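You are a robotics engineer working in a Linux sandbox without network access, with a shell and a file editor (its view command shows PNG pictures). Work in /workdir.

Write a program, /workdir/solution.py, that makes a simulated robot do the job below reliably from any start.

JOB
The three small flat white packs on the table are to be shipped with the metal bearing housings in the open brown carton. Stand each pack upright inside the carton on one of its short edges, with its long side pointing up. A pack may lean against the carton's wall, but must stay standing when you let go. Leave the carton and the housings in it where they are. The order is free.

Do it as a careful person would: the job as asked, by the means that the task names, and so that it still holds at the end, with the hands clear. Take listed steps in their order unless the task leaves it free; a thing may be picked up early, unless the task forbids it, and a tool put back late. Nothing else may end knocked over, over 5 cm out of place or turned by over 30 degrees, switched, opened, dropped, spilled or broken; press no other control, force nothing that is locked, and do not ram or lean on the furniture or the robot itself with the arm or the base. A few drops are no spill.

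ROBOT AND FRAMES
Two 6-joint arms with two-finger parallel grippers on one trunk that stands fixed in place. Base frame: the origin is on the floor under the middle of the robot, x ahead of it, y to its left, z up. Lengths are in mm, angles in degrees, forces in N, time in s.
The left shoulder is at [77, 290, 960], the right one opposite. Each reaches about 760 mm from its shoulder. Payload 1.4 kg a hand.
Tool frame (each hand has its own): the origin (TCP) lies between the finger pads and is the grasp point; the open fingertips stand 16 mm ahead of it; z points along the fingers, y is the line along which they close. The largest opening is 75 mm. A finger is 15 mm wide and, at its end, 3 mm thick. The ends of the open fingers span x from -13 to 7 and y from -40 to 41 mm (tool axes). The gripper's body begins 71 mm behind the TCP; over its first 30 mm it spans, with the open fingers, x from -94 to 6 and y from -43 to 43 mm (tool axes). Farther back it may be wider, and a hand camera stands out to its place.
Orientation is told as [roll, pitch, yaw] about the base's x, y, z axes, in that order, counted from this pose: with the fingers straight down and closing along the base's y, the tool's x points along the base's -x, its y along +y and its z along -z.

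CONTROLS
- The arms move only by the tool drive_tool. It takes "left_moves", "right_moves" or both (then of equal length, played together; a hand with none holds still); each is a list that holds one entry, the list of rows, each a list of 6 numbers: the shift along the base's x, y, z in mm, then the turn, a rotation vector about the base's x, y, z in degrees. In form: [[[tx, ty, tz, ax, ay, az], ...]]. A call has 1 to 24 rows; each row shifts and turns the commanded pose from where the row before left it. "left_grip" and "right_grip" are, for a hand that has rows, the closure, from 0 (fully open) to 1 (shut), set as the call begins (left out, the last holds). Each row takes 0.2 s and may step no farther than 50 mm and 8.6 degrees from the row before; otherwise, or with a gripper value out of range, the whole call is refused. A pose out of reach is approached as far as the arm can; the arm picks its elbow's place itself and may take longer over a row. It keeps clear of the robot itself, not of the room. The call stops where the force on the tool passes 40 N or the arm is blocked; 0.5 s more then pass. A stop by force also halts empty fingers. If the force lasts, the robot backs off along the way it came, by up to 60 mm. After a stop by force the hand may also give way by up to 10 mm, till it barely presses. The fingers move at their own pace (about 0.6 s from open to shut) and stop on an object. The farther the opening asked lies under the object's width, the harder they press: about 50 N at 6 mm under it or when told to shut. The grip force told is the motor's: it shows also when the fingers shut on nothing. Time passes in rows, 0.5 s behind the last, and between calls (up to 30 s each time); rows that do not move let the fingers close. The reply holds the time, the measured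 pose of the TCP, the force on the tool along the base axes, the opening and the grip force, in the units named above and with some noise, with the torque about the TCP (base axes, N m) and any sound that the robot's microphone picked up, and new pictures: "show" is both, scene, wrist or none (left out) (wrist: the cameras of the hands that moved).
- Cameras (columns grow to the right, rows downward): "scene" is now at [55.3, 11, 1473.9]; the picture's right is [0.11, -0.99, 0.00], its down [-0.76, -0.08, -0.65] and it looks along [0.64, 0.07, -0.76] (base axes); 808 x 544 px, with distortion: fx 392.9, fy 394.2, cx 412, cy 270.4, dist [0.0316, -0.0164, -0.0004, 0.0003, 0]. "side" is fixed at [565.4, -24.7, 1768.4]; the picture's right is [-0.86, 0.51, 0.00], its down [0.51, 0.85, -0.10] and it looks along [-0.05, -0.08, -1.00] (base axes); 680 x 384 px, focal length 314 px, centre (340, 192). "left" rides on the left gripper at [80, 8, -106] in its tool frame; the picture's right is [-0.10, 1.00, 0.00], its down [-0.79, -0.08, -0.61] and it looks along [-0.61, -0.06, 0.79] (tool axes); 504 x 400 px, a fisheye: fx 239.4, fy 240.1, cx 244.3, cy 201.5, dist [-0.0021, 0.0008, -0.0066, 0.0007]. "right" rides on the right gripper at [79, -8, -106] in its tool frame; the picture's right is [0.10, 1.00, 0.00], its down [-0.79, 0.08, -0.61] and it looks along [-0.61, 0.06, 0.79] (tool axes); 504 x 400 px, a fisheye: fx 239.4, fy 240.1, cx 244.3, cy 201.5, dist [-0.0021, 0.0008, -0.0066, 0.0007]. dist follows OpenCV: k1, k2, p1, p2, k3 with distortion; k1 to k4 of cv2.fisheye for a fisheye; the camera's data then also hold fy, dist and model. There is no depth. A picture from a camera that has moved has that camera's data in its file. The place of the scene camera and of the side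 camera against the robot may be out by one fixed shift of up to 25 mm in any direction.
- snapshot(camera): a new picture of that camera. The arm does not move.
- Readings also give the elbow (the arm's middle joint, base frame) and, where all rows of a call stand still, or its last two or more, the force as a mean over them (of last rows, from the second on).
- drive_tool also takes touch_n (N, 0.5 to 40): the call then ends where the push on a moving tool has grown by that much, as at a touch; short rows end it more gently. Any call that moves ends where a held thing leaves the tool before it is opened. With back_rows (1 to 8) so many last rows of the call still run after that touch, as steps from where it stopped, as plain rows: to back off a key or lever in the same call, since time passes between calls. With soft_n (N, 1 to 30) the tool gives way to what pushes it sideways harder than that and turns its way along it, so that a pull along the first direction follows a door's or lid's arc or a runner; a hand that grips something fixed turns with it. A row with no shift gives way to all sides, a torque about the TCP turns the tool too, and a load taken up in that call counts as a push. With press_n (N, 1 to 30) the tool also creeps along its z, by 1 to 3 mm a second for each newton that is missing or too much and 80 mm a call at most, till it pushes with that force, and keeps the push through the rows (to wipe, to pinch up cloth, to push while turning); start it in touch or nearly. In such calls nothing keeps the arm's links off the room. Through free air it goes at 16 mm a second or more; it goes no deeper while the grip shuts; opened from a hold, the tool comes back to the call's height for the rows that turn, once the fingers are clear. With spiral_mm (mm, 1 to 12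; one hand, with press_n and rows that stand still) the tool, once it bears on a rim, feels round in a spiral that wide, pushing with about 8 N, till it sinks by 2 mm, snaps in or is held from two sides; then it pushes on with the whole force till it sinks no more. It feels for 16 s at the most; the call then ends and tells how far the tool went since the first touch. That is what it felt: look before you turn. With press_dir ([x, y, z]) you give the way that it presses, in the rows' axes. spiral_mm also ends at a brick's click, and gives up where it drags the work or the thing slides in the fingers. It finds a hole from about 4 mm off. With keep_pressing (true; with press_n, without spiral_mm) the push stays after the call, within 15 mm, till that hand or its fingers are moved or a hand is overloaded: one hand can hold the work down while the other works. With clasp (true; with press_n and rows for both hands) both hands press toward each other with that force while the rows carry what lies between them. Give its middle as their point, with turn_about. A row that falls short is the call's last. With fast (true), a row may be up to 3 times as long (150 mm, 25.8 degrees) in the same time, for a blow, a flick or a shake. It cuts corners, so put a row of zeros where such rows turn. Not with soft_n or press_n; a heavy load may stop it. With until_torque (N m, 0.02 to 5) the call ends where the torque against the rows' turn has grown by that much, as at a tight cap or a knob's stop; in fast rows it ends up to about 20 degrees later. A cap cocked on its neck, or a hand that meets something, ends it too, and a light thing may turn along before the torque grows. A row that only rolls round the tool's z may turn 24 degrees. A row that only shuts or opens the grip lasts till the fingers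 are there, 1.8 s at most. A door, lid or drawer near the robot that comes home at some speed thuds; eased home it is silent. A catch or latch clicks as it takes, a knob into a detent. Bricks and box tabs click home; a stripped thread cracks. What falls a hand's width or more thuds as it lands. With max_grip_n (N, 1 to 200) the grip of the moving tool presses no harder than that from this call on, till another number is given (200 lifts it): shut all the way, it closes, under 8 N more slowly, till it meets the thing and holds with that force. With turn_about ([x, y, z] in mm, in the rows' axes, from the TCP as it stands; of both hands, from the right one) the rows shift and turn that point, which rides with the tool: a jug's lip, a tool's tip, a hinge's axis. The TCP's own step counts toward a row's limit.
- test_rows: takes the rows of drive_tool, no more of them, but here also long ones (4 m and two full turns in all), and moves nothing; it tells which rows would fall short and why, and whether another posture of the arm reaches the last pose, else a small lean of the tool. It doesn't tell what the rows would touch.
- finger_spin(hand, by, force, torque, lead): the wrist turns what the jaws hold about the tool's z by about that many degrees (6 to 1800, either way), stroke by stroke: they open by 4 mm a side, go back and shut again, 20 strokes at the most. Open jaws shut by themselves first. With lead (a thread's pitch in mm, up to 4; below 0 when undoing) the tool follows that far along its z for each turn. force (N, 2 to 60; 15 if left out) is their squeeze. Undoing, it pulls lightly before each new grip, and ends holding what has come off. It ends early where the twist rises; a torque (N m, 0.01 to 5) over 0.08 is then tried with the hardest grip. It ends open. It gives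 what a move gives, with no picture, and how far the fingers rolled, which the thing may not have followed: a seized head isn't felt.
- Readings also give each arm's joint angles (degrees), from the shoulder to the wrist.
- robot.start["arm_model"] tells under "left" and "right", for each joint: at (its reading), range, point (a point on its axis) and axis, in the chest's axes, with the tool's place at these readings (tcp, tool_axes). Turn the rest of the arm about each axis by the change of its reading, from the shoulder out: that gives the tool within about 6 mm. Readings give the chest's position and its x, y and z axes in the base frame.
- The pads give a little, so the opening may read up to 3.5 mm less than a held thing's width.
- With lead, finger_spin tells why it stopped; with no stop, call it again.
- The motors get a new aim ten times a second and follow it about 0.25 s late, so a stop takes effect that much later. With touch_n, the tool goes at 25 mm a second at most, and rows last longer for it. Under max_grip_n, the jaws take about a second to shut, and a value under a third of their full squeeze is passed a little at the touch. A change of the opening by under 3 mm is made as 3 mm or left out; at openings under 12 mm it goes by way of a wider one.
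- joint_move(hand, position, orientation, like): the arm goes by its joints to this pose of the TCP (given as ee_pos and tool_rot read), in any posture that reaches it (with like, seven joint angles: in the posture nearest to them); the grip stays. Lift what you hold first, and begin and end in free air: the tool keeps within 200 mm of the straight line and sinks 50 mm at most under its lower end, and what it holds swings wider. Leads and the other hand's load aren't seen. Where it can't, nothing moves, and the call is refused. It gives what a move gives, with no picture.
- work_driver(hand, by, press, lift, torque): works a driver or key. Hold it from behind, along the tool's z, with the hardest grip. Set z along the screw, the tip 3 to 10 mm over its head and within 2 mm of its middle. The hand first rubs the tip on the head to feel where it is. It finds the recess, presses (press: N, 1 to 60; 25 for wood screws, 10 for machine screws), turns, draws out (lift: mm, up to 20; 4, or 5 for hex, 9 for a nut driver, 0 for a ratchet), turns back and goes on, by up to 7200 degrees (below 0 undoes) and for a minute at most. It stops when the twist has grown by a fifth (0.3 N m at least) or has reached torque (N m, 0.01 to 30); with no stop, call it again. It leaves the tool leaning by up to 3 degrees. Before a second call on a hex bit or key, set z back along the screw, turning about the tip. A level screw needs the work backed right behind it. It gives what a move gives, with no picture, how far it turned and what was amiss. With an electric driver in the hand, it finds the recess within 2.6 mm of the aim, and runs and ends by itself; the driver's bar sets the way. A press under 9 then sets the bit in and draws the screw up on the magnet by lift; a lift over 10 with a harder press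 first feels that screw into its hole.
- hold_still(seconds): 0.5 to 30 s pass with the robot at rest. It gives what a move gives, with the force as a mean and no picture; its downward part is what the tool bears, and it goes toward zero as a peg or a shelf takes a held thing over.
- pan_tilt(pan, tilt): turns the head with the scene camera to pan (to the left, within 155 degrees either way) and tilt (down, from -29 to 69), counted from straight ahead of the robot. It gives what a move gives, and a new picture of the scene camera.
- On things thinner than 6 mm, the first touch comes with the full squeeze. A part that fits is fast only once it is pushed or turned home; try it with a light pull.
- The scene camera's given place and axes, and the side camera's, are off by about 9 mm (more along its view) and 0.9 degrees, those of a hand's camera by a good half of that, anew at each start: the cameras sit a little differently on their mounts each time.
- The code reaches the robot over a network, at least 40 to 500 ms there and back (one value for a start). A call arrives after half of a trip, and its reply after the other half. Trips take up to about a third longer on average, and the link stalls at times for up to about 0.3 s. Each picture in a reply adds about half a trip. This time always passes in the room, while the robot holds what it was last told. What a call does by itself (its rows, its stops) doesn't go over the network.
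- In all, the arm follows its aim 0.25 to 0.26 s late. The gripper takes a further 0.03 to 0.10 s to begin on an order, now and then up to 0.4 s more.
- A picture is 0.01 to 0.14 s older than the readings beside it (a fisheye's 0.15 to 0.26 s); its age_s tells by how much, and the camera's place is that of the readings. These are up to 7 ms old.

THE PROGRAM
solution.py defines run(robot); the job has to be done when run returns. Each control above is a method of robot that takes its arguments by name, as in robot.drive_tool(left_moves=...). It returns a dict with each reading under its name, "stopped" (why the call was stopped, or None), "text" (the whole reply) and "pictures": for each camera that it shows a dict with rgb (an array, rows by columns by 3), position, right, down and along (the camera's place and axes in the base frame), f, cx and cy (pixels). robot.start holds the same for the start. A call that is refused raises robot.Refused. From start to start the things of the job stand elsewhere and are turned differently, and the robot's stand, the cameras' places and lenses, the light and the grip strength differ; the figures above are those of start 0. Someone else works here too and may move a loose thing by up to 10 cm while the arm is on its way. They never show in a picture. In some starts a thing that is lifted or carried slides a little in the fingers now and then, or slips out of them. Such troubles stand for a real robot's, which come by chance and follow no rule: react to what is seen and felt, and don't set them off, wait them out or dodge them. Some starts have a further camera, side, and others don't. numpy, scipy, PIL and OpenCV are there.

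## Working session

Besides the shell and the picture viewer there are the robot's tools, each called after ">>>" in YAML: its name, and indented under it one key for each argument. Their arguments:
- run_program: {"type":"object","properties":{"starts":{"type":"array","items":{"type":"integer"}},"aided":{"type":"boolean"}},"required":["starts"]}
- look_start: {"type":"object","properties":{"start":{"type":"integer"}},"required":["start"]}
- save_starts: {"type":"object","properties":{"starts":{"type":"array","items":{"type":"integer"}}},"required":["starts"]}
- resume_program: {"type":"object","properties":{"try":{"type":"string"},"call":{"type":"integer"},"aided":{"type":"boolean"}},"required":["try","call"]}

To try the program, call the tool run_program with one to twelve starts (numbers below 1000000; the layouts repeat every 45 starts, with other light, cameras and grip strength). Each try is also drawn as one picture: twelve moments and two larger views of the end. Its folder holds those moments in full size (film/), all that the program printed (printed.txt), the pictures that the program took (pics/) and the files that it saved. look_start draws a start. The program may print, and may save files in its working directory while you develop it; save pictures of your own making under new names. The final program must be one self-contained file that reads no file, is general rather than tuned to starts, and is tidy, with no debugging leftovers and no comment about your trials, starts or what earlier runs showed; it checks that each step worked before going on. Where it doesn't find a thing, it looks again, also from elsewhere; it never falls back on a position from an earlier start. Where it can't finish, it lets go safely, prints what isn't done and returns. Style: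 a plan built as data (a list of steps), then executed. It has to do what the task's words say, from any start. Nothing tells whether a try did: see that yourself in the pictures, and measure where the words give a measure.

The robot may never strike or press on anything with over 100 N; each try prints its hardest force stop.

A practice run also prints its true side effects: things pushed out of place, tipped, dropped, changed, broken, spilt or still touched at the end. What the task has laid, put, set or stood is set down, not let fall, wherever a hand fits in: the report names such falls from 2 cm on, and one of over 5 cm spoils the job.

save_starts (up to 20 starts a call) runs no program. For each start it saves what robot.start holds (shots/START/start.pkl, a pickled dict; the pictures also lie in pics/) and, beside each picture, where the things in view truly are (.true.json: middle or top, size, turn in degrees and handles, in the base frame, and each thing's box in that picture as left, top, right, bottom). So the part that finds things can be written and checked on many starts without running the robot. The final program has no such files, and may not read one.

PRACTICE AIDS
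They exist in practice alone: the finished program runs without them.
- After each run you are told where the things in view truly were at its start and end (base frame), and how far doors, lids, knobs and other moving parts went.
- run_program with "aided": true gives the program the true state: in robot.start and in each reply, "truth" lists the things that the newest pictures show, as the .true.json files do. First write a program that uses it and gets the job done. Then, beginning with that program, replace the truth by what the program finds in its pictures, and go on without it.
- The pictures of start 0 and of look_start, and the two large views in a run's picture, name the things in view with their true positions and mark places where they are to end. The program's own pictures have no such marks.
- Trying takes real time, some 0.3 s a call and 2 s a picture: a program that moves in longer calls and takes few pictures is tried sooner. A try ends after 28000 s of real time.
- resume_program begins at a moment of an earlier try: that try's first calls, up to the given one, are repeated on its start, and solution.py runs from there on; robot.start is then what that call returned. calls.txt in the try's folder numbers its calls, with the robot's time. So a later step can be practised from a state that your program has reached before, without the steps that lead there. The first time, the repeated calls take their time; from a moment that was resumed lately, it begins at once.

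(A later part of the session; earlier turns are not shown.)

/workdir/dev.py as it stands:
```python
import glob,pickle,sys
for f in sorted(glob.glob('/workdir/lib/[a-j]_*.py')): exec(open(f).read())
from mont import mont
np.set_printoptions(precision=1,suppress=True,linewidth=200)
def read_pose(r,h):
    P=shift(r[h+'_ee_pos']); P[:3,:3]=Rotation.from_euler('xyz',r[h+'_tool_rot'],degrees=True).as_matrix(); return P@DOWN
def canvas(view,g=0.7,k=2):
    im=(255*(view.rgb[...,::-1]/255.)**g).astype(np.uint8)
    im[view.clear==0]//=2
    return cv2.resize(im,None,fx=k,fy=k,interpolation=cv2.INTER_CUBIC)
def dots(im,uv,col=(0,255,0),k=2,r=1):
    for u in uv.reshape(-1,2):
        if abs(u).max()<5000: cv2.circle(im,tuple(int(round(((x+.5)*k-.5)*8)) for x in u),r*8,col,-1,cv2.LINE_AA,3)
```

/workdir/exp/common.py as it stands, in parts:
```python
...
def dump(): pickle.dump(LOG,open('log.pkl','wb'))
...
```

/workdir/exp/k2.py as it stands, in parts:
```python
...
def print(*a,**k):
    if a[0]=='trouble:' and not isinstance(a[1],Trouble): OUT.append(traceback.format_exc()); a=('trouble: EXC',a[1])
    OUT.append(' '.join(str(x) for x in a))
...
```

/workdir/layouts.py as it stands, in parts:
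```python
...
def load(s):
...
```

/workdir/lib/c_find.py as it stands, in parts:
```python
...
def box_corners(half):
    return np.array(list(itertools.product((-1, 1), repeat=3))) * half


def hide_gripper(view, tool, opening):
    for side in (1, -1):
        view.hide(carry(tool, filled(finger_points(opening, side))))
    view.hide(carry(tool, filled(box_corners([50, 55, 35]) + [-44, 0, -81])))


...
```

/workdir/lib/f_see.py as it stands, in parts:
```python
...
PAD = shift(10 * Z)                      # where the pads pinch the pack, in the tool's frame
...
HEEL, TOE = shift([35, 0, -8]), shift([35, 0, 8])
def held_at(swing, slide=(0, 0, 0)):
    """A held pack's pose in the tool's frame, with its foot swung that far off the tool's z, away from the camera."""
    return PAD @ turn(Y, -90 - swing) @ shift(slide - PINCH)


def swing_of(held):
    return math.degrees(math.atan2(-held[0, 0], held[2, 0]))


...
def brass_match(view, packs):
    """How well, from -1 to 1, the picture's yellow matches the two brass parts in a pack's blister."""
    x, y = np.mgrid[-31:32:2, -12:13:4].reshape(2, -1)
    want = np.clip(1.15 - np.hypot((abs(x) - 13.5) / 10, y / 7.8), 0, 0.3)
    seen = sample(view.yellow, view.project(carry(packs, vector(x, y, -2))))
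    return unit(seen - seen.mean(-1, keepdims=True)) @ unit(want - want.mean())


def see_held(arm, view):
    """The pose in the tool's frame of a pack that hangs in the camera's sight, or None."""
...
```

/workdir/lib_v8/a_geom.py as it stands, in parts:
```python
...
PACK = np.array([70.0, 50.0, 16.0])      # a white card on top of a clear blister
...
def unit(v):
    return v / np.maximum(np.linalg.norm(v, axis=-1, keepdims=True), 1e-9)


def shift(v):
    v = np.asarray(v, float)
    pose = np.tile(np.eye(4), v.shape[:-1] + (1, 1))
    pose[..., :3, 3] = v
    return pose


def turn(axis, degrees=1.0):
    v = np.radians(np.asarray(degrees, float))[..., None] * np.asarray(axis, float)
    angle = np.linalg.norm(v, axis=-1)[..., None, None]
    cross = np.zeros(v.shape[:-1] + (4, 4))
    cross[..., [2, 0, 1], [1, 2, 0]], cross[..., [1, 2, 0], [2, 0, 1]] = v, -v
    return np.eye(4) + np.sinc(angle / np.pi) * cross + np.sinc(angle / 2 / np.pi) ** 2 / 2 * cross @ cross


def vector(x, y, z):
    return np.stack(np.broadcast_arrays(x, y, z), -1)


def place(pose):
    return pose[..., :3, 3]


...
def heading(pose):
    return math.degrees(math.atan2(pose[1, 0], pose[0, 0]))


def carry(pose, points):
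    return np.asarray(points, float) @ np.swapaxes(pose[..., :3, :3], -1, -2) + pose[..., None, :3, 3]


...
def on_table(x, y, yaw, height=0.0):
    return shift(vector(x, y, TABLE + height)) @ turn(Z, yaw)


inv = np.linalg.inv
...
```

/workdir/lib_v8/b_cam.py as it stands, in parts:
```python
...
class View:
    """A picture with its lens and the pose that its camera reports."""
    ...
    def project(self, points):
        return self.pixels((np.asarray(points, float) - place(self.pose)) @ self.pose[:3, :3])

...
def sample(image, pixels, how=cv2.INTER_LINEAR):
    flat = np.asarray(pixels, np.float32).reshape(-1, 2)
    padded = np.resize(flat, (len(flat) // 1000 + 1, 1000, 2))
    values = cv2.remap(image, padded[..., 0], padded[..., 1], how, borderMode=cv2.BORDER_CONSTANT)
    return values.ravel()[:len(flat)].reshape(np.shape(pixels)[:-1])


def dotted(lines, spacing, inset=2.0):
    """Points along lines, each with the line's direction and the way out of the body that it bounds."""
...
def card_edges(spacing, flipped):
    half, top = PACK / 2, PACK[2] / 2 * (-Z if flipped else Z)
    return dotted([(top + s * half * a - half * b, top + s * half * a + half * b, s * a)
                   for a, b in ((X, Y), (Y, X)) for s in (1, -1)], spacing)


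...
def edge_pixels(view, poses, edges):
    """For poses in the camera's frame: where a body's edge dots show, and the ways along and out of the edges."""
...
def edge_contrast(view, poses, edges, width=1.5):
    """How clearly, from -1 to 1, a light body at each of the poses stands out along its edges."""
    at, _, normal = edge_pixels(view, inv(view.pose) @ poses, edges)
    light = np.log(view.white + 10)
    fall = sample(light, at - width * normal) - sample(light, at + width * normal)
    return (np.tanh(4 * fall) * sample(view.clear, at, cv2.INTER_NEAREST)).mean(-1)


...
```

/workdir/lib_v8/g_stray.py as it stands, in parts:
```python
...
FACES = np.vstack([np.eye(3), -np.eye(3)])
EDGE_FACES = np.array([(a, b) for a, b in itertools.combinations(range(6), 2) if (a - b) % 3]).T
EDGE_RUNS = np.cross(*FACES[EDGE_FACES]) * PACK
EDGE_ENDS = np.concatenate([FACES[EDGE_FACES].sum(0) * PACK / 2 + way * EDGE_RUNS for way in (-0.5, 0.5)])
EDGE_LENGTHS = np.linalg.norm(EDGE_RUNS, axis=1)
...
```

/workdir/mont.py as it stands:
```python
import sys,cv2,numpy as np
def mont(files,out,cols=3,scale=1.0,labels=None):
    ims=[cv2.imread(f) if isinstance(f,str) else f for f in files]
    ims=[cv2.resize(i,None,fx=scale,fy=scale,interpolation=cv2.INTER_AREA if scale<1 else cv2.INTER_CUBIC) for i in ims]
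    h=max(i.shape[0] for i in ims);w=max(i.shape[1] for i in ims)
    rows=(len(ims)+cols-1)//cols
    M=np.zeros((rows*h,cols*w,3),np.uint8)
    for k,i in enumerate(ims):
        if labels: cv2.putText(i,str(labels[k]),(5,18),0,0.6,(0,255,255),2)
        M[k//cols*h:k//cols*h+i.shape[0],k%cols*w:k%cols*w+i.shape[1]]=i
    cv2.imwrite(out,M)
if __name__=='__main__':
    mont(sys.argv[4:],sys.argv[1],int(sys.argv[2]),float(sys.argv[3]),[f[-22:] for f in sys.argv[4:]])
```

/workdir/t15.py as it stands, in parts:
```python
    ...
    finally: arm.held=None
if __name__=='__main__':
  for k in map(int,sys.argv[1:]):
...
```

View /workdir/v/a.png

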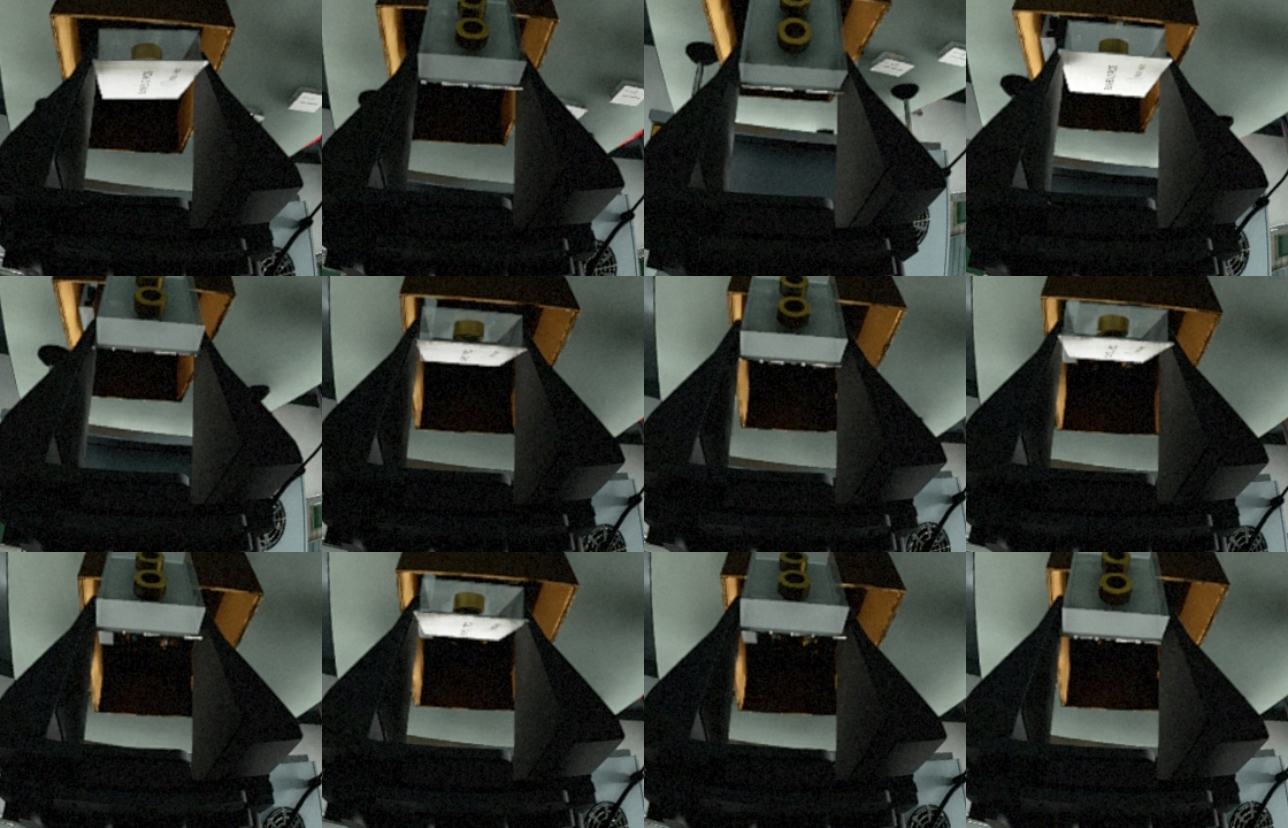

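```bash
cd /workdir && cat > t77.py <<'E'
from dev import *
L=pickle.load(open('runs/037_start151/log.pkl','rb'))
ims=[]
SC=[0]; _s=search
def search(*a):
    r=_s(*a); SC[0]=r; return r
for i,sw in ((12,-13),(53,-9),(60,-11),(68,-11),(75,-11),(91,-11)):
    e=L[i]; v=View(e['pic']); v.pose=e['cam']; hide_gripper(v,e['tool'],e['opening'])
    arm=types.SimpleNamespace(tool=lambda:e['tool'],held=held_at(sw),flipped=False)
    h=see_held(arm,v); print(i,SC[0][0],round(SC[0][1],2))
    h=held_at(SC[0][0][0],SC[0][0][1:])
    im=canvas(v,g=0.7,k=2)
    dots(im,v.project(carry(e['tool']@h,box_corners(PACK/2))),(0,0,255),r=2)
    dots(im,v.project(carry(e['tool']@h,[(-13.5,0,-2),(13.5,0,-2)])),(0,255,0),r=2)
    y=cv2.resize(np.clip((v.yellow+0.2)*200,0,255).astype(np.uint8),None,fx=2,fy=2)
    ims.append(np.hstack([im[80:480,350:650],cv2.cvtColor(y[80:480,380:620],cv2.COLOR_GRAY2BGR)]))
cv2.imwrite('v/a.png',np.vstack([np.hstack(ims[i:i+3]) for i in (0,3)]))
E
python t77.py
```

```text
Traceback (most recent call last):
  File "/workdir/t77.py", line 10, in <module>
    h=see_held(arm,v); print(i,SC[0][0],round(SC[0][1],2))
                               ~~~~~^^^
TypeError: 'int' object is not subscriptable
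```

```bash
cd /workdir && sed -i 's/^def search(\*a):/def search2(*a):/; s/^for i,sw in/import dev; dev.search=search2\nfor i,sw in/' t77.py && python t77.py
```

```text
12 [-15.    9.7   0.   -0.5] 0.76
53 [-47.   15.7   0.    0. ] 0.62
60 [-11.    9.7   1.   -0.5] 0.73
68 [-5.  17.7  2.   0. ] 0.65
75 [-5.  17.7  2.   0. ] 0.64
91 [-14.    7.7   0.   -0.5] 0.75
```

View /workdir/v/a.png

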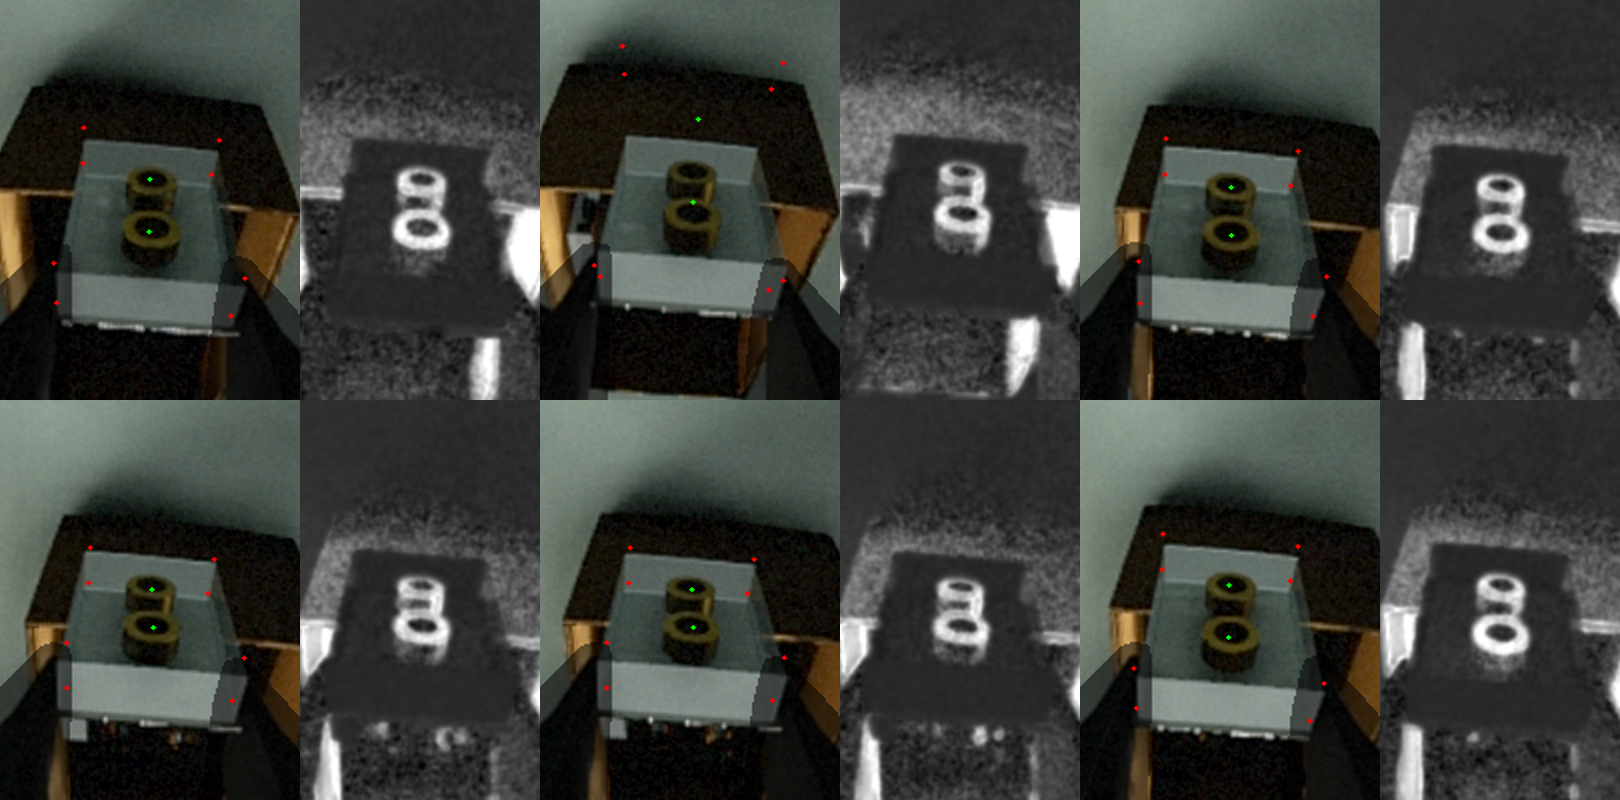

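```bash
cd /workdir && cat > t78.py <<'E'
from dev import *
D=[]
for f in sorted(glob.glob('runs/0[23]*/log.pkl')):
    if int(f[5:8])<25: continue
    try: L=pickle.load(open(f,'rb'))
    except Exception as ex: continue
    c=None;n=0
    txt=open(f[:-3]+'txt').read()
    for i,e in enumerate(L):
        for t in e.get('truth') or []:
            if t['name']=='open carton': c=t
        if 'h' not in e['tag'].split() or e.get('held') is None or not e.get('truth') or c is None: continue
        ps=[t for t in e['truth'] if t['name']=='blister pack']
        if not ps: continue
        Ct=on_table(*c['centre'][:2],c['yaw'])
        if abs((heading(e['carton'])-c['yaw']+180)%360-180)>90: Ct=Ct@turn(Z,180)
        tool=Ct@inv(e['carton'])@e['tool']
        t=min(ps,key=lambda t:np.linalg.norm(np.array(t['centre'])-place(tool)))
        p=place(inv(tool)@shift(t['centre']))
        if np.linalg.norm(p)>55: continue
        sw=np.arange(-60,40,0.5); tl=np.degrees(np.arccos((tool@held_at(sw))[:,2,2]))
        k=abs(tl-t['tilt']).argmin(); k2=abs(180-tl-t['tilt']).argmin()
        H=held_at(sw[k]); H[:3,3]=p
        n+=1
        if n>8 and '151' not in f: continue
        D.append(dict(name=f[5:-8]+f'/{i}',pic=e['pic'],cam=e['cam'],tool=e['tool'],opening=e['opening'],true=H,est=e['held'],F=' F ' in txt,hand=e['hand']))
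pickle.dump(D,open('v/held.pkl','wb')); print(len(D),sum(d['F'] for d in D))
A=np.array([[swing_of(d['est'])-swing_of(d['true']),*place(inv(d['true'])@d['est'])] for d in D if not d['F']])
print(np.percentile(A,[0,5,25,50,75,95,100],axis=0))
print(np.percentile([place(inv(d['true'])@PAD) for d in D if not d['F']],[0,5,25,50,75,95,100],axis=0))
E
OMP_NUM_THREADS=1 python t78.py; cat > t79.py <<'E'
from dev import *
D=pickle.load(open('v/held.pkl','rb'))
ims=[]
for d in D[3::len(D)//24][:24]:
    v=View(d['pic']); v.pose=d['cam']
    im=canvas(v,g=0.7,k=2); dots(im,v.project(carry(d['tool']@d['true'],box_corners(PACK/2))),(0,0,255),r=2)
    im=cv2.resize(im[60:480,350:650],None,fx=.67,fy=.67,interpolation=cv2.INTER_AREA); cv2.putText(im,d['name'].replace('_start',' '),(2,14),0,.45,(0,255,255)); ims.append(im)
cv2.imwrite('v/a.png',np.vstack([np.hstack(ims[i:i+8]) for i in (0,8,16)]))
E
python t79.py
```

```text
281 278
[[-4.5 -4.  -2.9  4.5]
 [-3.7 -3.4 -2.7  4.5]
 [-0.8 -1.2 -2.2  4.6]
 [ 3.   1.6 -1.5  4.7]
 [ 4.5  2.1 -0.6  5.2]
 [ 5.7  2.5  0.2  5.6]
 [ 6.   2.6  0.4  5.7]]
[[-40.2  -2.9   5.2]
 [-38.8  -2.8   5.3]
 [-33.2  -2.7   5.7]
 [-26.1  -2.6   6.3]
 [-25.7  -2.1  10. ]
 [-25.3  -1.6  12.9]
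 [-25.2  -1.5  13.6]]
```

```bash
cd /workdir && sed -i "s/F=' F ' in txt/F='pack 1 F' in txt/" t78.py && OMP_NUM_THREADS=1 python t78.py && python t79.py
```

```text
281 63
[[-46.5  -8.6  -3.1 -29.4]
 [ -6.   -3.   -1.7  -2.3]
 [ -2.   -0.4  -0.7  -0.5]
 [ -1.5   1.   -0.1   0.9]
 [ -0.5   2.3   0.6   3.1]
 [  2.    5.6   1.8   5.9]
 [  6.5  51.8  24.3   9.3]]
[[-40.2  -3.1 -21.3]
 [-31.1  -1.9   1.7]
 [-28.1  -1.    3.4]
 [-26.1  -0.3   4.7]
 [-23.9   0.4   6.9]
 [-21.7   1.5   9.9]
 [ 28.3  23.3  23.8]]
```

View /workdir/v/a.png

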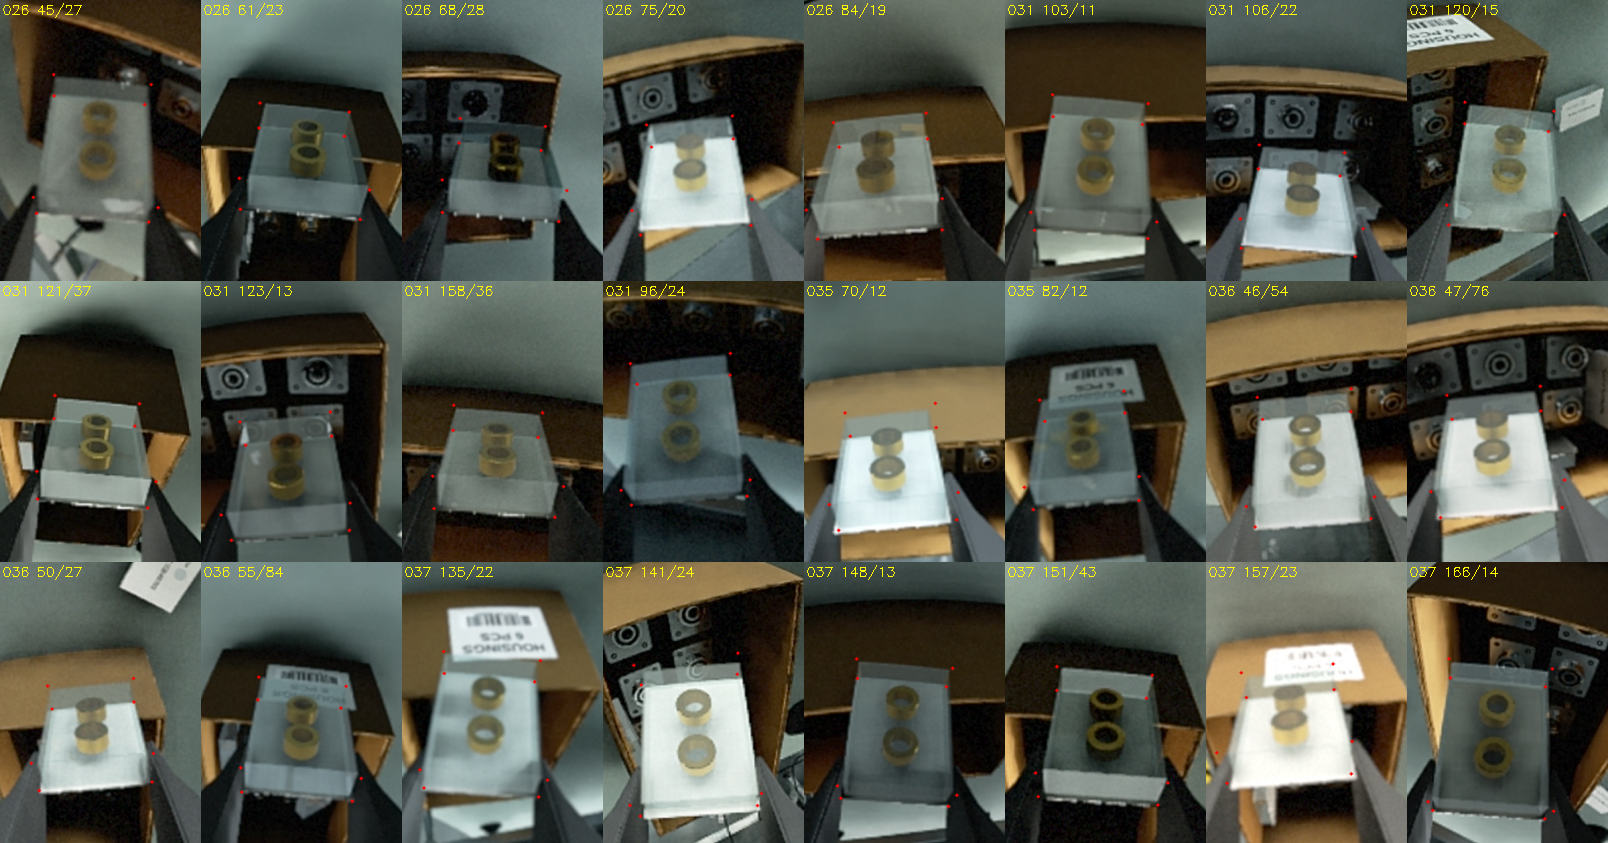

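```bash
cd /workdir && cat > t80.py <<'E'
from dev import *
import time
D=pickle.load(open('v/held.pkl','rb'))
D=[d for d in D if abs(place(inv(d['true'])@PAD)-[-28,0,5]).max()<14 and (not d['F'] or '166' in d['name'])]
for d in D:
    v=View(d['pic']); v.pose=d['cam']; hide_gripper(v,d['tool'],d['opening']); d['v']=v; d['pic']=None
    v.log=np.log(cv2.GaussianBlur(v.rgb,(0,0),1.0)+12); v.rgb=v.brown=v.card_layers=v.carton_layers=None
    v.l1=np.ascontiguousarray(v.log[...,2]); v.log=None
ALL_EDGES=dotted([(a,b,unit(FACES[f]+FACES[g])) for a,b,f,g in zip(EDGE_ENDS[:12],EDGE_ENDS[12:],*EDGE_FACES)],5.0)
def outline(view,packs,w,gain):
    at,_,normal=edge_pixels(view,inv(view.pose)@packs,ALL_EDGES)
    fall=sample(view.l1,at-w*normal)-sample(view.l1,at+w*normal)
    c=sample(view.clear,at,cv2.INTER_NEAREST)
    return ((np.tanh(gain*abs(fall))-0.3)*c).mean(-1)
def brass2(view,packs,sat):
    x, y = np.mgrid[-31:32:2, -12:13:4].reshape(2, -1)
    want = np.clip(1.15 - np.hypot((abs(x) - 13.5) / 10, y / 7.8), 0, 0.3)
    seen = sample(view.yellow, view.project(carry(packs, vector(x, y, -2))))
    seen=np.tanh((seen-np.percentile(seen,25,axis=-1,keepdims=True))/sat)
    return unit(seen - seen.mean(-1, keepdims=True)) @ unit(want - want.mean())
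def run(name,f,show=False):
    R=[];t=time.time()
    for n,d in enumerate(D):
        v=d['v']; prior=swing_of(d['true'])+(6 if n%2 else -6)
        def score_of(swing, along, aside, across):
            packs = d['tool'] @ held_at(swing, vector(along, aside, across))
            return f(v,packs)-((swing - prior) / 200) ** 2 - (across / 8) ** 2
        (swing,*slide),s=search(score_of, range(-46, 25, 3), range(-9, 21, 2), (-3, 0, 3), (-1.5, 0, 1.5))
        h=held_at(swing,slide); d['h']=h
        R.append([swing-swing_of(d['true']),*place(inv(d['true']@HEEL)@h@HEEL),s,place(inv(h)@PAD)[0]])
    R=np.array(R); m=np.median(R,0); e=abs(R-m)
    print(name,f'{(time.time()-t)/len(D):.2f}s med',m[:4],'mad',np.median(e,0)[:4],'p95',np.percentile(e,95,0)[:4],'max',e.max(0)[:4],'score',np.percentile(R[:,4],[0,5,50]).round(2).tolist(),'loose',(R[:,5]<-31.5).sum(),flush=True)
    if show:
        for i in np.argsort(-np.maximum(e[:,0]/1.5,e[:,1]))[:8]: print('   ',D[i]['name'],R[i])
    return R
if __name__=='__main__':
    print(len(D))
    edges = card_edges(5.0, False); edges = edges[:, (edges[2, :, 0] >= 0)]
    run('old',lambda v,p:brass_match(v,p)+0.25*edge_contrast(v,p,edges),True)
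    run('out',lambda v,p:outline(v,p,1.5,8),True)
    run('both',lambda v,p:0.5*brass2(v,p,0.3)+outline(v,p,1.5,8),True)
E
OMP_NUM_THREADS=1 timeout 570 python t80.py
```

```text
216
old 0.13s med [-1.   1.  -0.1  0.3] mad [1.  1.2 0.6 1.7] p95 [6.5 7.8 2.1 6.5] max [36.5 18.4  3.4 35.4] score [0.61, 0.77, 0.91] loose 34
    037_start151/53 [-37.5  -9.2   1.7 -35.2   0.6 -38.7]
    026_start68/26 [-32.   -7.1  -1.  -33.3   0.6 -41.3]
    037_start151/68 [  0.5  19.3   2.    6.6   0.7 -40.7]
    037_start151/75 [ -0.   17.3   2.6   6.2   0.6 -40.7]
    026_start68/17 [  2.   13.1   1.7   6.1   0.8 -41.3]
    026_start68/14 [  1.5  12.7   0.1   4.7   0.8 -40.7]
    026_start68/16 [  1.   12.1   1.6   5.3   0.8 -40.7]
    026_start61/24 [-17.   -2.9  -1.4 -14.3   0.8 -32. ]
out 0.12s med [-0.   3.1 -0.1  2.2] mad [1.5 2.4 0.7 2.1] p95 [ 8.5 15.5  2.4 10.2] max [15.  17.5  3.7 22.8] score [0.32, 0.37, 0.45] loose 83
    037_start100/43 [  8.5  20.6   1.8   9.2   0.5 -42.7]
    036_start49/42 [  5.5  20.3  -0.9  12.8   0.4 -41.3]
    036_start55/17 [ -0.5  20.   -0.    5.1   0.4 -41.3]
    037_start165/13 [  5.5  19.6   0.4  11.    0.4 -40.7]
    037_start146/39 [ -0.5  19.4  -1.    3.9   0.4 -43.3]
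    037_start165/31 [ 12.5  19.2  -0.9  17.1   0.4 -43.3]
    037_start151/44 [ -2.5  19.    2.6  -2.6   0.4 -42.7]
    036_start49/60 [  8.5  18.8  -1.4  10.4   0.5 -40.7]
both 0.22s med [-0.5  2.  -0.1  1.3] mad [1.  1.2 0.6 1.5] p95 [4.5 5.2 1.9 6.1] max [9.  8.9 3.8 9.9] score [0.7, 0.73, 0.81] loose 40
    026_start68/28 [ -1.   10.9   0.5   5.2   0.8 -42. ]
    026_start68/27 [ -1.5   9.9   0.4   3.9   0.8 -40.7]
    037_start151/53 [ -3.5   9.2   1.7   2.6   0.7 -36. ]
    037_start151/68 [ -3.5   9.1  -0.    1.9   0.7 -31.3]
    026_start68/26 [ -3.    8.9  -0.    1.    0.8 -40.7]
    026_start76/28 [ -2.   -4.3  -0.2  -2.8   0.8 -24. ]
    037_start100/54 [ -9.5   2.6   1.8  -2.2   0.7 -29.3]
    037_start135/23 [ -1.5   7.8  -0.2   1.9   0.9 -37.3]
```

```bash
cd /workdir && cat > t81.py <<'E'
from t80 import *
import t80
P0=np.stack([np.linspace(a,b,12)[1:-1] for a,b in zip(EDGE_ENDS[:12],EDGE_ENDS[12:])])
CROSS=abs(EDGE_RUNS[:,1])>1
def outl(view,packs,w,gain,wc,n=2):
    at=view.project(carry(packs,P0.reshape(-1,3))).reshape(len(packs),12,10,2)
    normal=unit(at[:,:,-1:]-at[:,:,:1])[...,::-1]*[w,-w]
    fall=np.tanh(gain*(sample(view.l1,at-normal)-sample(view.l1,at+normal)))*sample(view.clear,at,cv2.INTER_NEAREST)
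    wt=np.where(CROSS,wc,1.0)*(EDGE_LENGTHS>20)
    return abs(fall.reshape(len(packs),12,n,-1).mean(-1)).mean(-1)@wt/wt.sum()
def search3(score_of,*grids):
    for _ in range(3):
        values = np.array(np.meshgrid(*grids)).reshape(len(grids), -1)
        scores = score_of(*values)
        best = values[:, scores.argmax()]
        grids = [value + (grid[1] - grid[0]) * np.linspace(-2, 2, 5) / 3 for value, grid in zip(best, grids)]
    return best, scores.max()
if __name__=='__main__':
  k=int(sys.argv[1])
  for i,(a,sat,w,g,wc) in enumerate([(0.7,0.15,2,6,2),(0.7,0.3,2,6,2),(1.2,0.15,2,6,2),(0.7,0.15,2,12,2),(0.7,0.15,3,6,2),(0.7,0.15,2,6,1),(0.7,0.15,2,3,2),(0.7,0.08,2,6,2)]):
    if i%2==k: run(str((a,sat,w,g,wc)),lambda v,p:a*brass2(v,p,sat)+outl(v,p,w,g,wc),i==0)
E
(OMP_NUM_THREADS=1 timeout 570 python t81.py 0 > v/o0.txt &  OMP_NUM_THREADS=1 timeout 570 python t81.py 1 > v/o1.txt; wait); cat v/o0.txt v/o1.txt
```

```text
(0.7, 0.15, 2, 6, 2) 0.16s med [-0.   1.8 -0.   1.7] mad [1.  1.5 0.6 1.8] p95 [6.6 5.6 2.4 7.4] max [11.5 10.1  4.2 13.3] score [1.0, 1.04, 1.17] loose 48
    026_start68/27 [ -1.5  11.9   0.4   4.4   1.2 -42.7]
    026_start68/28 [ -3.    9.7   1.5   2.5   1.2 -41.3]
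    031_start123/35 [-11.5  -3.4   0.7  -8.7   1.  -26. ]
    037_start151/53 [ -4.5   9.    1.7   1.9   1.2 -36. ]
    026_start76/26 [ -3.   -5.2  -0.3  -3.6   1.1 -23.3]
    036_start49/19 [-10.5   1.2  -0.7  -3.3   1.1 -27.3]
    031_start123/36 [-10.5  -3.9   0.7  -7.2   1.  -24.7]
    036_start49/69 [-10.5   0.7   1.1  -4.9   1.  -25.3]
(1.2, 0.15, 2, 6, 2) 0.16s med [-1.   1.6 -0.   1.2] mad [1.5 1.6 0.7 1.7] p95 [7.5 5.6 2.4 7.4] max [10.5  9.6  3.4 13. ] score [1.31, 1.38, 1.51] loose 45
(0.7, 0.15, 3, 6, 2) 0.16s med [-0.5  1.8  0.1  1.5] mad [1.5 1.2 0.8 2. ] p95 [7.  5.6 2.6 7.5] max [10.   9.7  4.8 11.4] score [1.04, 1.08, 1.21] loose 46
(0.7, 0.15, 2, 3, 2) 0.16s med [-1.   1.3 -0.   1.1] mad [1.5 1.6 0.6 1.6] p95 [6.8 5.7 2.3 7.8] max [11.5 10.7  4.2 15.7] score [0.9, 0.95, 1.07] loose 41
(0.7, 0.3, 2, 6, 2) 0.16s med [ 0.   1.9 -0.1  1.7] mad [1.  1.5 0.6 1.7] p95 [5.8 5.2 2.3 7. ] max [9.5 9.4 3.4 8.3] score [1.04, 1.08, 1.2] loose 47
(0.7, 0.15, 2, 12, 2) 0.16s med [ 0.   2.2 -0.   1.7] mad [1.5 1.6 0.7 1.8] p95 [6.5 5.9 2.4 7.1] max [10.5 10.4  4.2 13.3] score [1.08, 1.11, 1.23] loose 54
(0.7, 0.15, 2, 6, 1) 0.16s med [-0.2  2.  -0.   1.6] mad [1.2 1.4 0.6 1.6] p95 [6.4 5.9 2.3 7.4] max [11.3  9.9  3.8 13.2] score [0.97, 1.03, 1.16] loose 51
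(0.7, 0.08, 2, 6, 2) 0.16s med [-0.2  1.9  0.1  1.7] mad [1.3 1.6 0.7 1.8] p95 [8.9 6.  2.6 7.5] max [18.2 11.6  4.  19.6] score [0.96, 1.01, 1.13] loose 48
```

```bash
cd /workdir && cat > t82.py <<'E'
from t81 import *
t80.search=search3
R=run('x',lambda v,p:0.6*brass2(v,p,0.35)+outl(v,p,1.7,8,1.5),True)
tp=np.array([place(inv(d['true'])@PAD)[0] for d in D]); print('true loose',(tp<-31.5).sum(),np.percentile(R[:,5]-tp,[0,5,25,50,75,95,100]))
e=abs(R-np.median(R,0)); idx=np.argsort(-np.maximum(e[:,0]/1.3,e[:,1]))[:16]
P={d['name']:d['pic'] for d in pickle.load(open('v/held.pkl','rb'))}
ims=[]
for i in idx:
    d=D[i]; v=View(P[d['name']]); v.pose=d['cam']
    im=canvas(v,g=0.6,k=2); dots(im,v.project(carry(d['tool']@d['true'],box_corners(PACK/2))),(0,0,255),r=2); dots(im,v.project(carry(d['tool']@d['h'],box_corners(PACK/2))),(0,255,0),r=2)
    im=im[90:460,360:630].copy(); cv2.putText(im,d['name'].replace('_start',' ')+f' {R[i,0]:.0f} {R[i,1]:.0f}',(2,14),0,.5,(0,255,255)); ims.append(im)
cv2.imwrite('v/a.png',np.vstack([np.hstack(ims[i:i+6]) for i in (0,6)]))
E
OMP_NUM_THREADS=1 python t82.py
```

```text
x 0.17s med [0.  2.4 0.  1.8] mad [1.  1.5 0.7 1.7] p95 [5.1 5.1 2.1 6.8] max [ 7.2  9.8  3.5 13.6] score [0.99, 1.04, 1.15] loose 53
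    026_start68/27 [ -1.5  12.2   0.    4.5   1.1 -42.9]
    026_start68/26 [ -3.   10.   -0.    1.    1.1 -41.8]
    026_start68/28 [ -2.7  10.    1.5   2.8   1.1 -41.6]
    037_start151/53 [ -4.2   9.5   1.3   2.4   1.1 -36.4]
    026_start76/26 [ -2.7  -4.7  -0.3  -3.1   1.1 -23.8]
    037_start100/54 [  5.8   9.    2.1  15.5   1.1 -32.2]
    026_start76/27 [ -3.   -4.2   1.   -3.2   1.1 -24.2]
    037_start151/68 [ -0.8   8.6   0.3   4.8   1.1 -30.2]
true loose 10 [-12.5  -7.4  -3.6  -2.4  -0.7   1.4   4.1]
```

View /workdir/v/a.png

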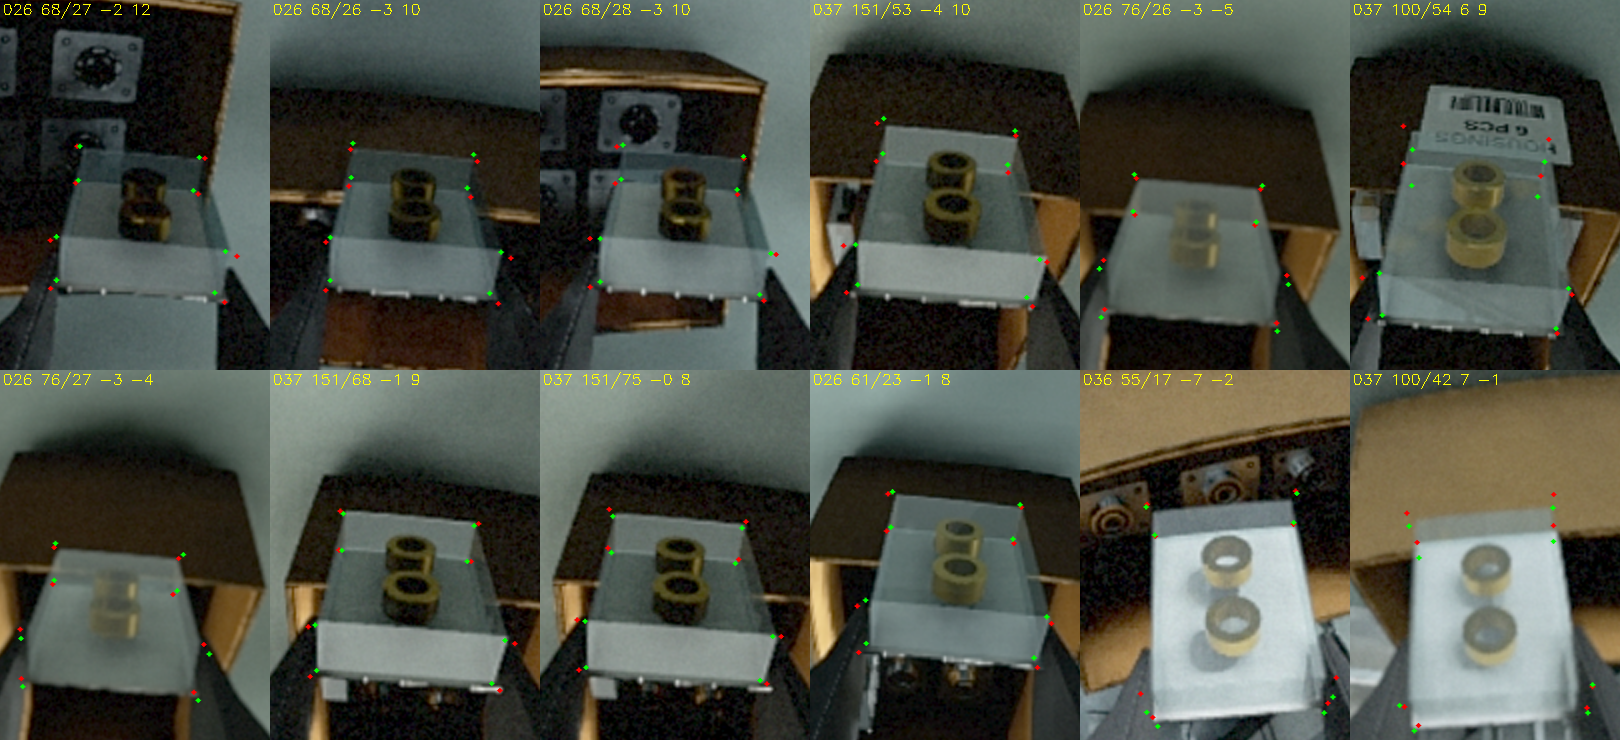

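```bash
cd /workdir && cat > t83.py <<'E'
from t81 import *
t80.search=search3
def mk(hx,hy,z0,z1):
    c=lambda p:np.stack([np.sign(p[...,0])*hx,np.sign(p[...,1])*hy,np.where(p[...,2]>0,z1,z0)],-1)
    P=np.stack([np.linspace(a,b,12)[1:-1] for a,b in zip(c(EDGE_ENDS[:12]),c(EDGE_ENDS[12:]))])[EDGE_LENGTHS>20]
    wt=np.where(CROSS[EDGE_LENGTHS>20],1.5,1.0)
    def f(view,packs,w=1.7,gain=8,n=2):
        at=view.project(carry(packs,P.reshape(-1,3))).reshape(len(packs),8,10,2)
        normal=unit(at[:,:,-1:]-at[:,:,:1])[...,::-1]*[w,-w]
        fall=np.tanh(gain*(sample(view.l1,at-normal)-sample(view.l1,at+normal)))*sample(view.clear,at,cv2.INTER_NEAREST)
        return abs(fall.reshape(len(packs),8,n,-1).mean(-1)).mean(-1)@wt/wt.sum()
    return f
if __name__=='__main__':
  k=int(sys.argv[1])
  for i,a in enumerate([(34,24,-8,8),(34,24,-8,7),(33,23,-8,7),(34,24,-7,7),(33.5,23.5,-7.5,7.5),(35,24,-8,7),(34,23,-8,7),(33,24,-8,7),(34,24,-7,8),(33,23,-7,8)]):
    f=mk(*a)
    if i%2==k: run(str(a),lambda v,p:0.6*brass2(v,p,0.35)+f(v,p))
E
(OMP_NUM_THREADS=1 timeout 570 python t83.py 0 > v/o0.txt &  OMP_NUM_THREADS=1 timeout 570 python t83.py 1 > v/o1.txt; wait); cat v/o0.txt v/o1.txt
```

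```text
(34, 24, -8, 8) 0.15s med [-1.1  1.2 -0.   0.5] mad [1.1 1.5 0.8 1.8] p95 [5.6 5.3 2.4 7. ] max [9.1 8.8 3.7 8.5] score [0.92, 1.04, 1.16] loose 33
(33, 23, -8, 7) 0.15s med [-2.2  0.  -0.1 -0.8] mad [1.5 1.7 0.7 1.8] p95 [7.2 6.3 2.3 8.1] max [17.   9.9  3.1 15.9] score [0.9, 1.03, 1.15] loose 26
(33.5, 23.5, -7.5, 7.5) 0.14s med [-1.5  0.7 -0.  -0.4] mad [1.3 1.7 0.8 1.9] p95 [6.7 6.2 2.1 7.6] max [15.7 11.3  3.2 18.1] score [0.9, 1.03, 1.16] loose 26
(34, 23, -8, 7) 0.14s med [-1.5  0.7 -0.1  0.3] mad [1.5 1.7 0.7 1.8] p95 [7.  6.1 2.3 7.7] max [17.3 11.2  3.1 17.5] score [0.9, 1.03, 1.15] loose 30
(34, 24, -7, 8) 0.14s med [-1.3  1.3 -0.   0.1] mad [1.3 1.6 0.8 1.7] p95 [5.9 5.6 2.3 7.4] max [10.8  9.2  3.2 12.3] score [0.92, 1.04, 1.16] loose 34
(34, 24, -8, 7) 0.15s med [-1.   1.   0.   0.6] mad [1.3 1.6 0.7 1.7] p95 [5.4 5.2 2.3 6.7] max [9.2 8.  3.7 8.7] score [0.92, 1.04, 1.16] loose 32
(34, 24, -7, 7) 0.14s med [-1.3  1.   0.   0.2] mad [1.3 1.6 0.7 1.9] p95 [4.8 5.3 2.2 6.9] max [ 9.2 13.3  3.2 10.5] score [0.92, 1.03, 1.15] loose 35
(35, 24, -8, 7) 0.14s med [ 0.   1.5 -0.   1.6] mad [1.5 1.7 0.7 1.8] p95 [6.5 5.5 2.3 7.1] max [ 8.8  9.   3.5 10.8] score [1.0, 1.04, 1.16] loose 37
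(33, 24, -8, 7) 0.14s med [-1.8 -0.   0.1 -0.3] mad [1.3 1.6 0.6 1.8] p95 [6.4 5.3 2.2 7.1] max [11.3 12.7  3.7 12.6] score [0.92, 1.03, 1.16] loose 28
(33, 23, -7, 8) 0.14s med [-2.3  0.6 -0.1 -0.9] mad [1.5 1.7 0.7 1.8] p95 [6.3 6.5 2.2 8.1] max [16.8 12.6  3.1 19.5] score [0.89, 1.03, 1.15] loose 26
```

```bash
cd /workdir && cat > t84.py <<'E'
from t83 import *
def searchK(score_of,*grids,K=6):
    values=np.array(np.meshgrid(*grids)).reshape(len(grids),-1)
    steps=np.array([g[1]-g[0] for g in grids])[:,None]*np.array(np.meshgrid(*[(-1,0,1)]*len(grids))).reshape(len(grids),-1)
    for share in (0.5,0.3,0.2):
        values=(values[:,np.argsort(-score_of(*values))[:K],None]+share*steps[:,None]).reshape(len(grids),-1)
    s=score_of(*values); return values[:,s.argmax()],s.max()
def run2(name,f,sa,sc,ss=200,show=False):
    R=[];t=time.time()
    for n,d in enumerate(D):
        v=d['v']; prior=swing_of(d['true'])+(6 if n%2 else -6)
        def score_of(swing, along, aside, across):
            packs = d['tool'] @ held_at(swing, vector(along, aside, across))
            return f(v,packs)-((swing - prior) / ss) ** 2 - ((across+1) / sc) ** 2-((along-2)/sa)**2
        (swing,*slide),s=searchK(score_of, range(-46, 25, 3), range(-9, 21, 2), (-3, 0, 3), (-3,-1, 1))
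        h=held_at(swing,slide); d['h']=h
        R.append([swing-swing_of(d['true']),*place(inv(d['true']@HEEL)@h@HEEL),s,place(inv(h)@PAD)[0]])
    R=np.array(R); m=np.median(R,0); e=abs(R-m)
    print(name,f'{(time.time()-t)/len(D):.2f}s med',m[:4],'mad',np.median(e,0)[:4],'p95',np.percentile(e,95,0)[:4],'max',e.max(0)[:4],'score',np.percentile(R[:,4],[0,5,50]).round(2).tolist(),'loose',(R[:,5]<-31.5).sum(),flush=True)
    return R
if __name__=='__main__':
  k=int(sys.argv[1]); f=mk(34,24,-8,7)
  edges = card_edges(5.0, False); edges = edges[:, (edges[2, :, 0] >= 0)]
  new=lambda a,s:lambda v,p:a*brass2(v,p,s)+f(v,p)
  for i,(n,g,sa,sc) in enumerate([('new',new(.6,.35),1000,8),('new',new(.6,.35),40,8),('new',new(.6,.35),40,20),('new1',new(1.2,.5),30,10),('new2',new(.3,.5),40,20),('old',lambda v,p:brass_match(v,p)+0.25*edge_contrast(v,p,edges),30,8),
     ('mix',lambda v,p:brass2(v,p,0.5)+0.25*edge_contrast(v,p,edges)+0.7*f(v,p),30,12),('new3',new(.6,1),40,12)]):
    if i%2==k: run2(f'{n} {sa} {sc}',g,sa,sc)
E
(OMP_NUM_THREADS=1 timeout 570 python t84.py 0 > v/o0.txt &  OMP_NUM_THREADS=1 timeout 570 python t84.py 1 > v/o1.txt; wait); cat v/o0.txt v/o1.txt
```

```text
new 1000 8 0.16s med [-0.4  0.4  0.1  0.1] mad [1.2 1.6 0.6 1.6] p95 [5.4 5.1 2.1 6.8] max [9.5 8.3 3.6 8.6] score [1.0, 1.04, 1.16] loose 24
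new 40 20 0.16s med [-0.  -0.4 -0.  -0.4] mad [1.1 1.4 0.6 1.6] p95 [5.1 4.5 2.1 6.2] max [ 8.6  6.4  3.6 13. ] score [1.0, 1.04, 1.16] loose 13
new2 40 20 0.16s med [ 0.  -0.4 -0.  -0. ] mad [1.1 1.4 0.6 1.9] p95 [6.  4.8 2.2 6.4] max [14.5  8.8  3.5 12.6] score [0.77, 0.82, 0.94] loose 12
mix 30 12 0.21s med [-0.6 -0.1 -0.  -0.7] mad [0.9 1.2 0.6 1.3] p95 [3.5 4.2 1.9 6. ] max [21.5 10.   3.1 12.9] score [1.05, 1.21, 1.37] loose 14
new 40 8 0.16s med [-0.4  0.3  0.1 -0.1] mad [1.3 1.5 0.6 1.6] p95 [5.1 4.9 2.2 6.7] max [8.6 7.3 3.7 8.7] score [1.0, 1.02, 1.15] loose 23
new1 30 10 0.16s med [-0.4  0.3  0.  -0.1] mad [1.1 1.4 0.6 1.6] p95 [4.8 4.5 2.1 6.6] max [ 8.6  6.2  3.5 10.4] score [1.26, 1.46, 1.63] loose 18
old 30 8 0.16s med [-0.9 -0.1 -0.  -0.7] mad [0.9 1.3 0.6 1.4] p95 [7.5 4.3 2.  7.8] max [16.1  7.2  3.4 14.6] score [0.54, 0.71, 0.91] loose 13
new3 40 12 0.16s med [-0.   0.   0.1  0.1] mad [1.1 1.4 0.7 1.7] p95 [5.5 4.5 2.3 6.4] max [ 8.1  6.1  3.6 13.2] score [1.01, 1.04, 1.16] loose 18
```

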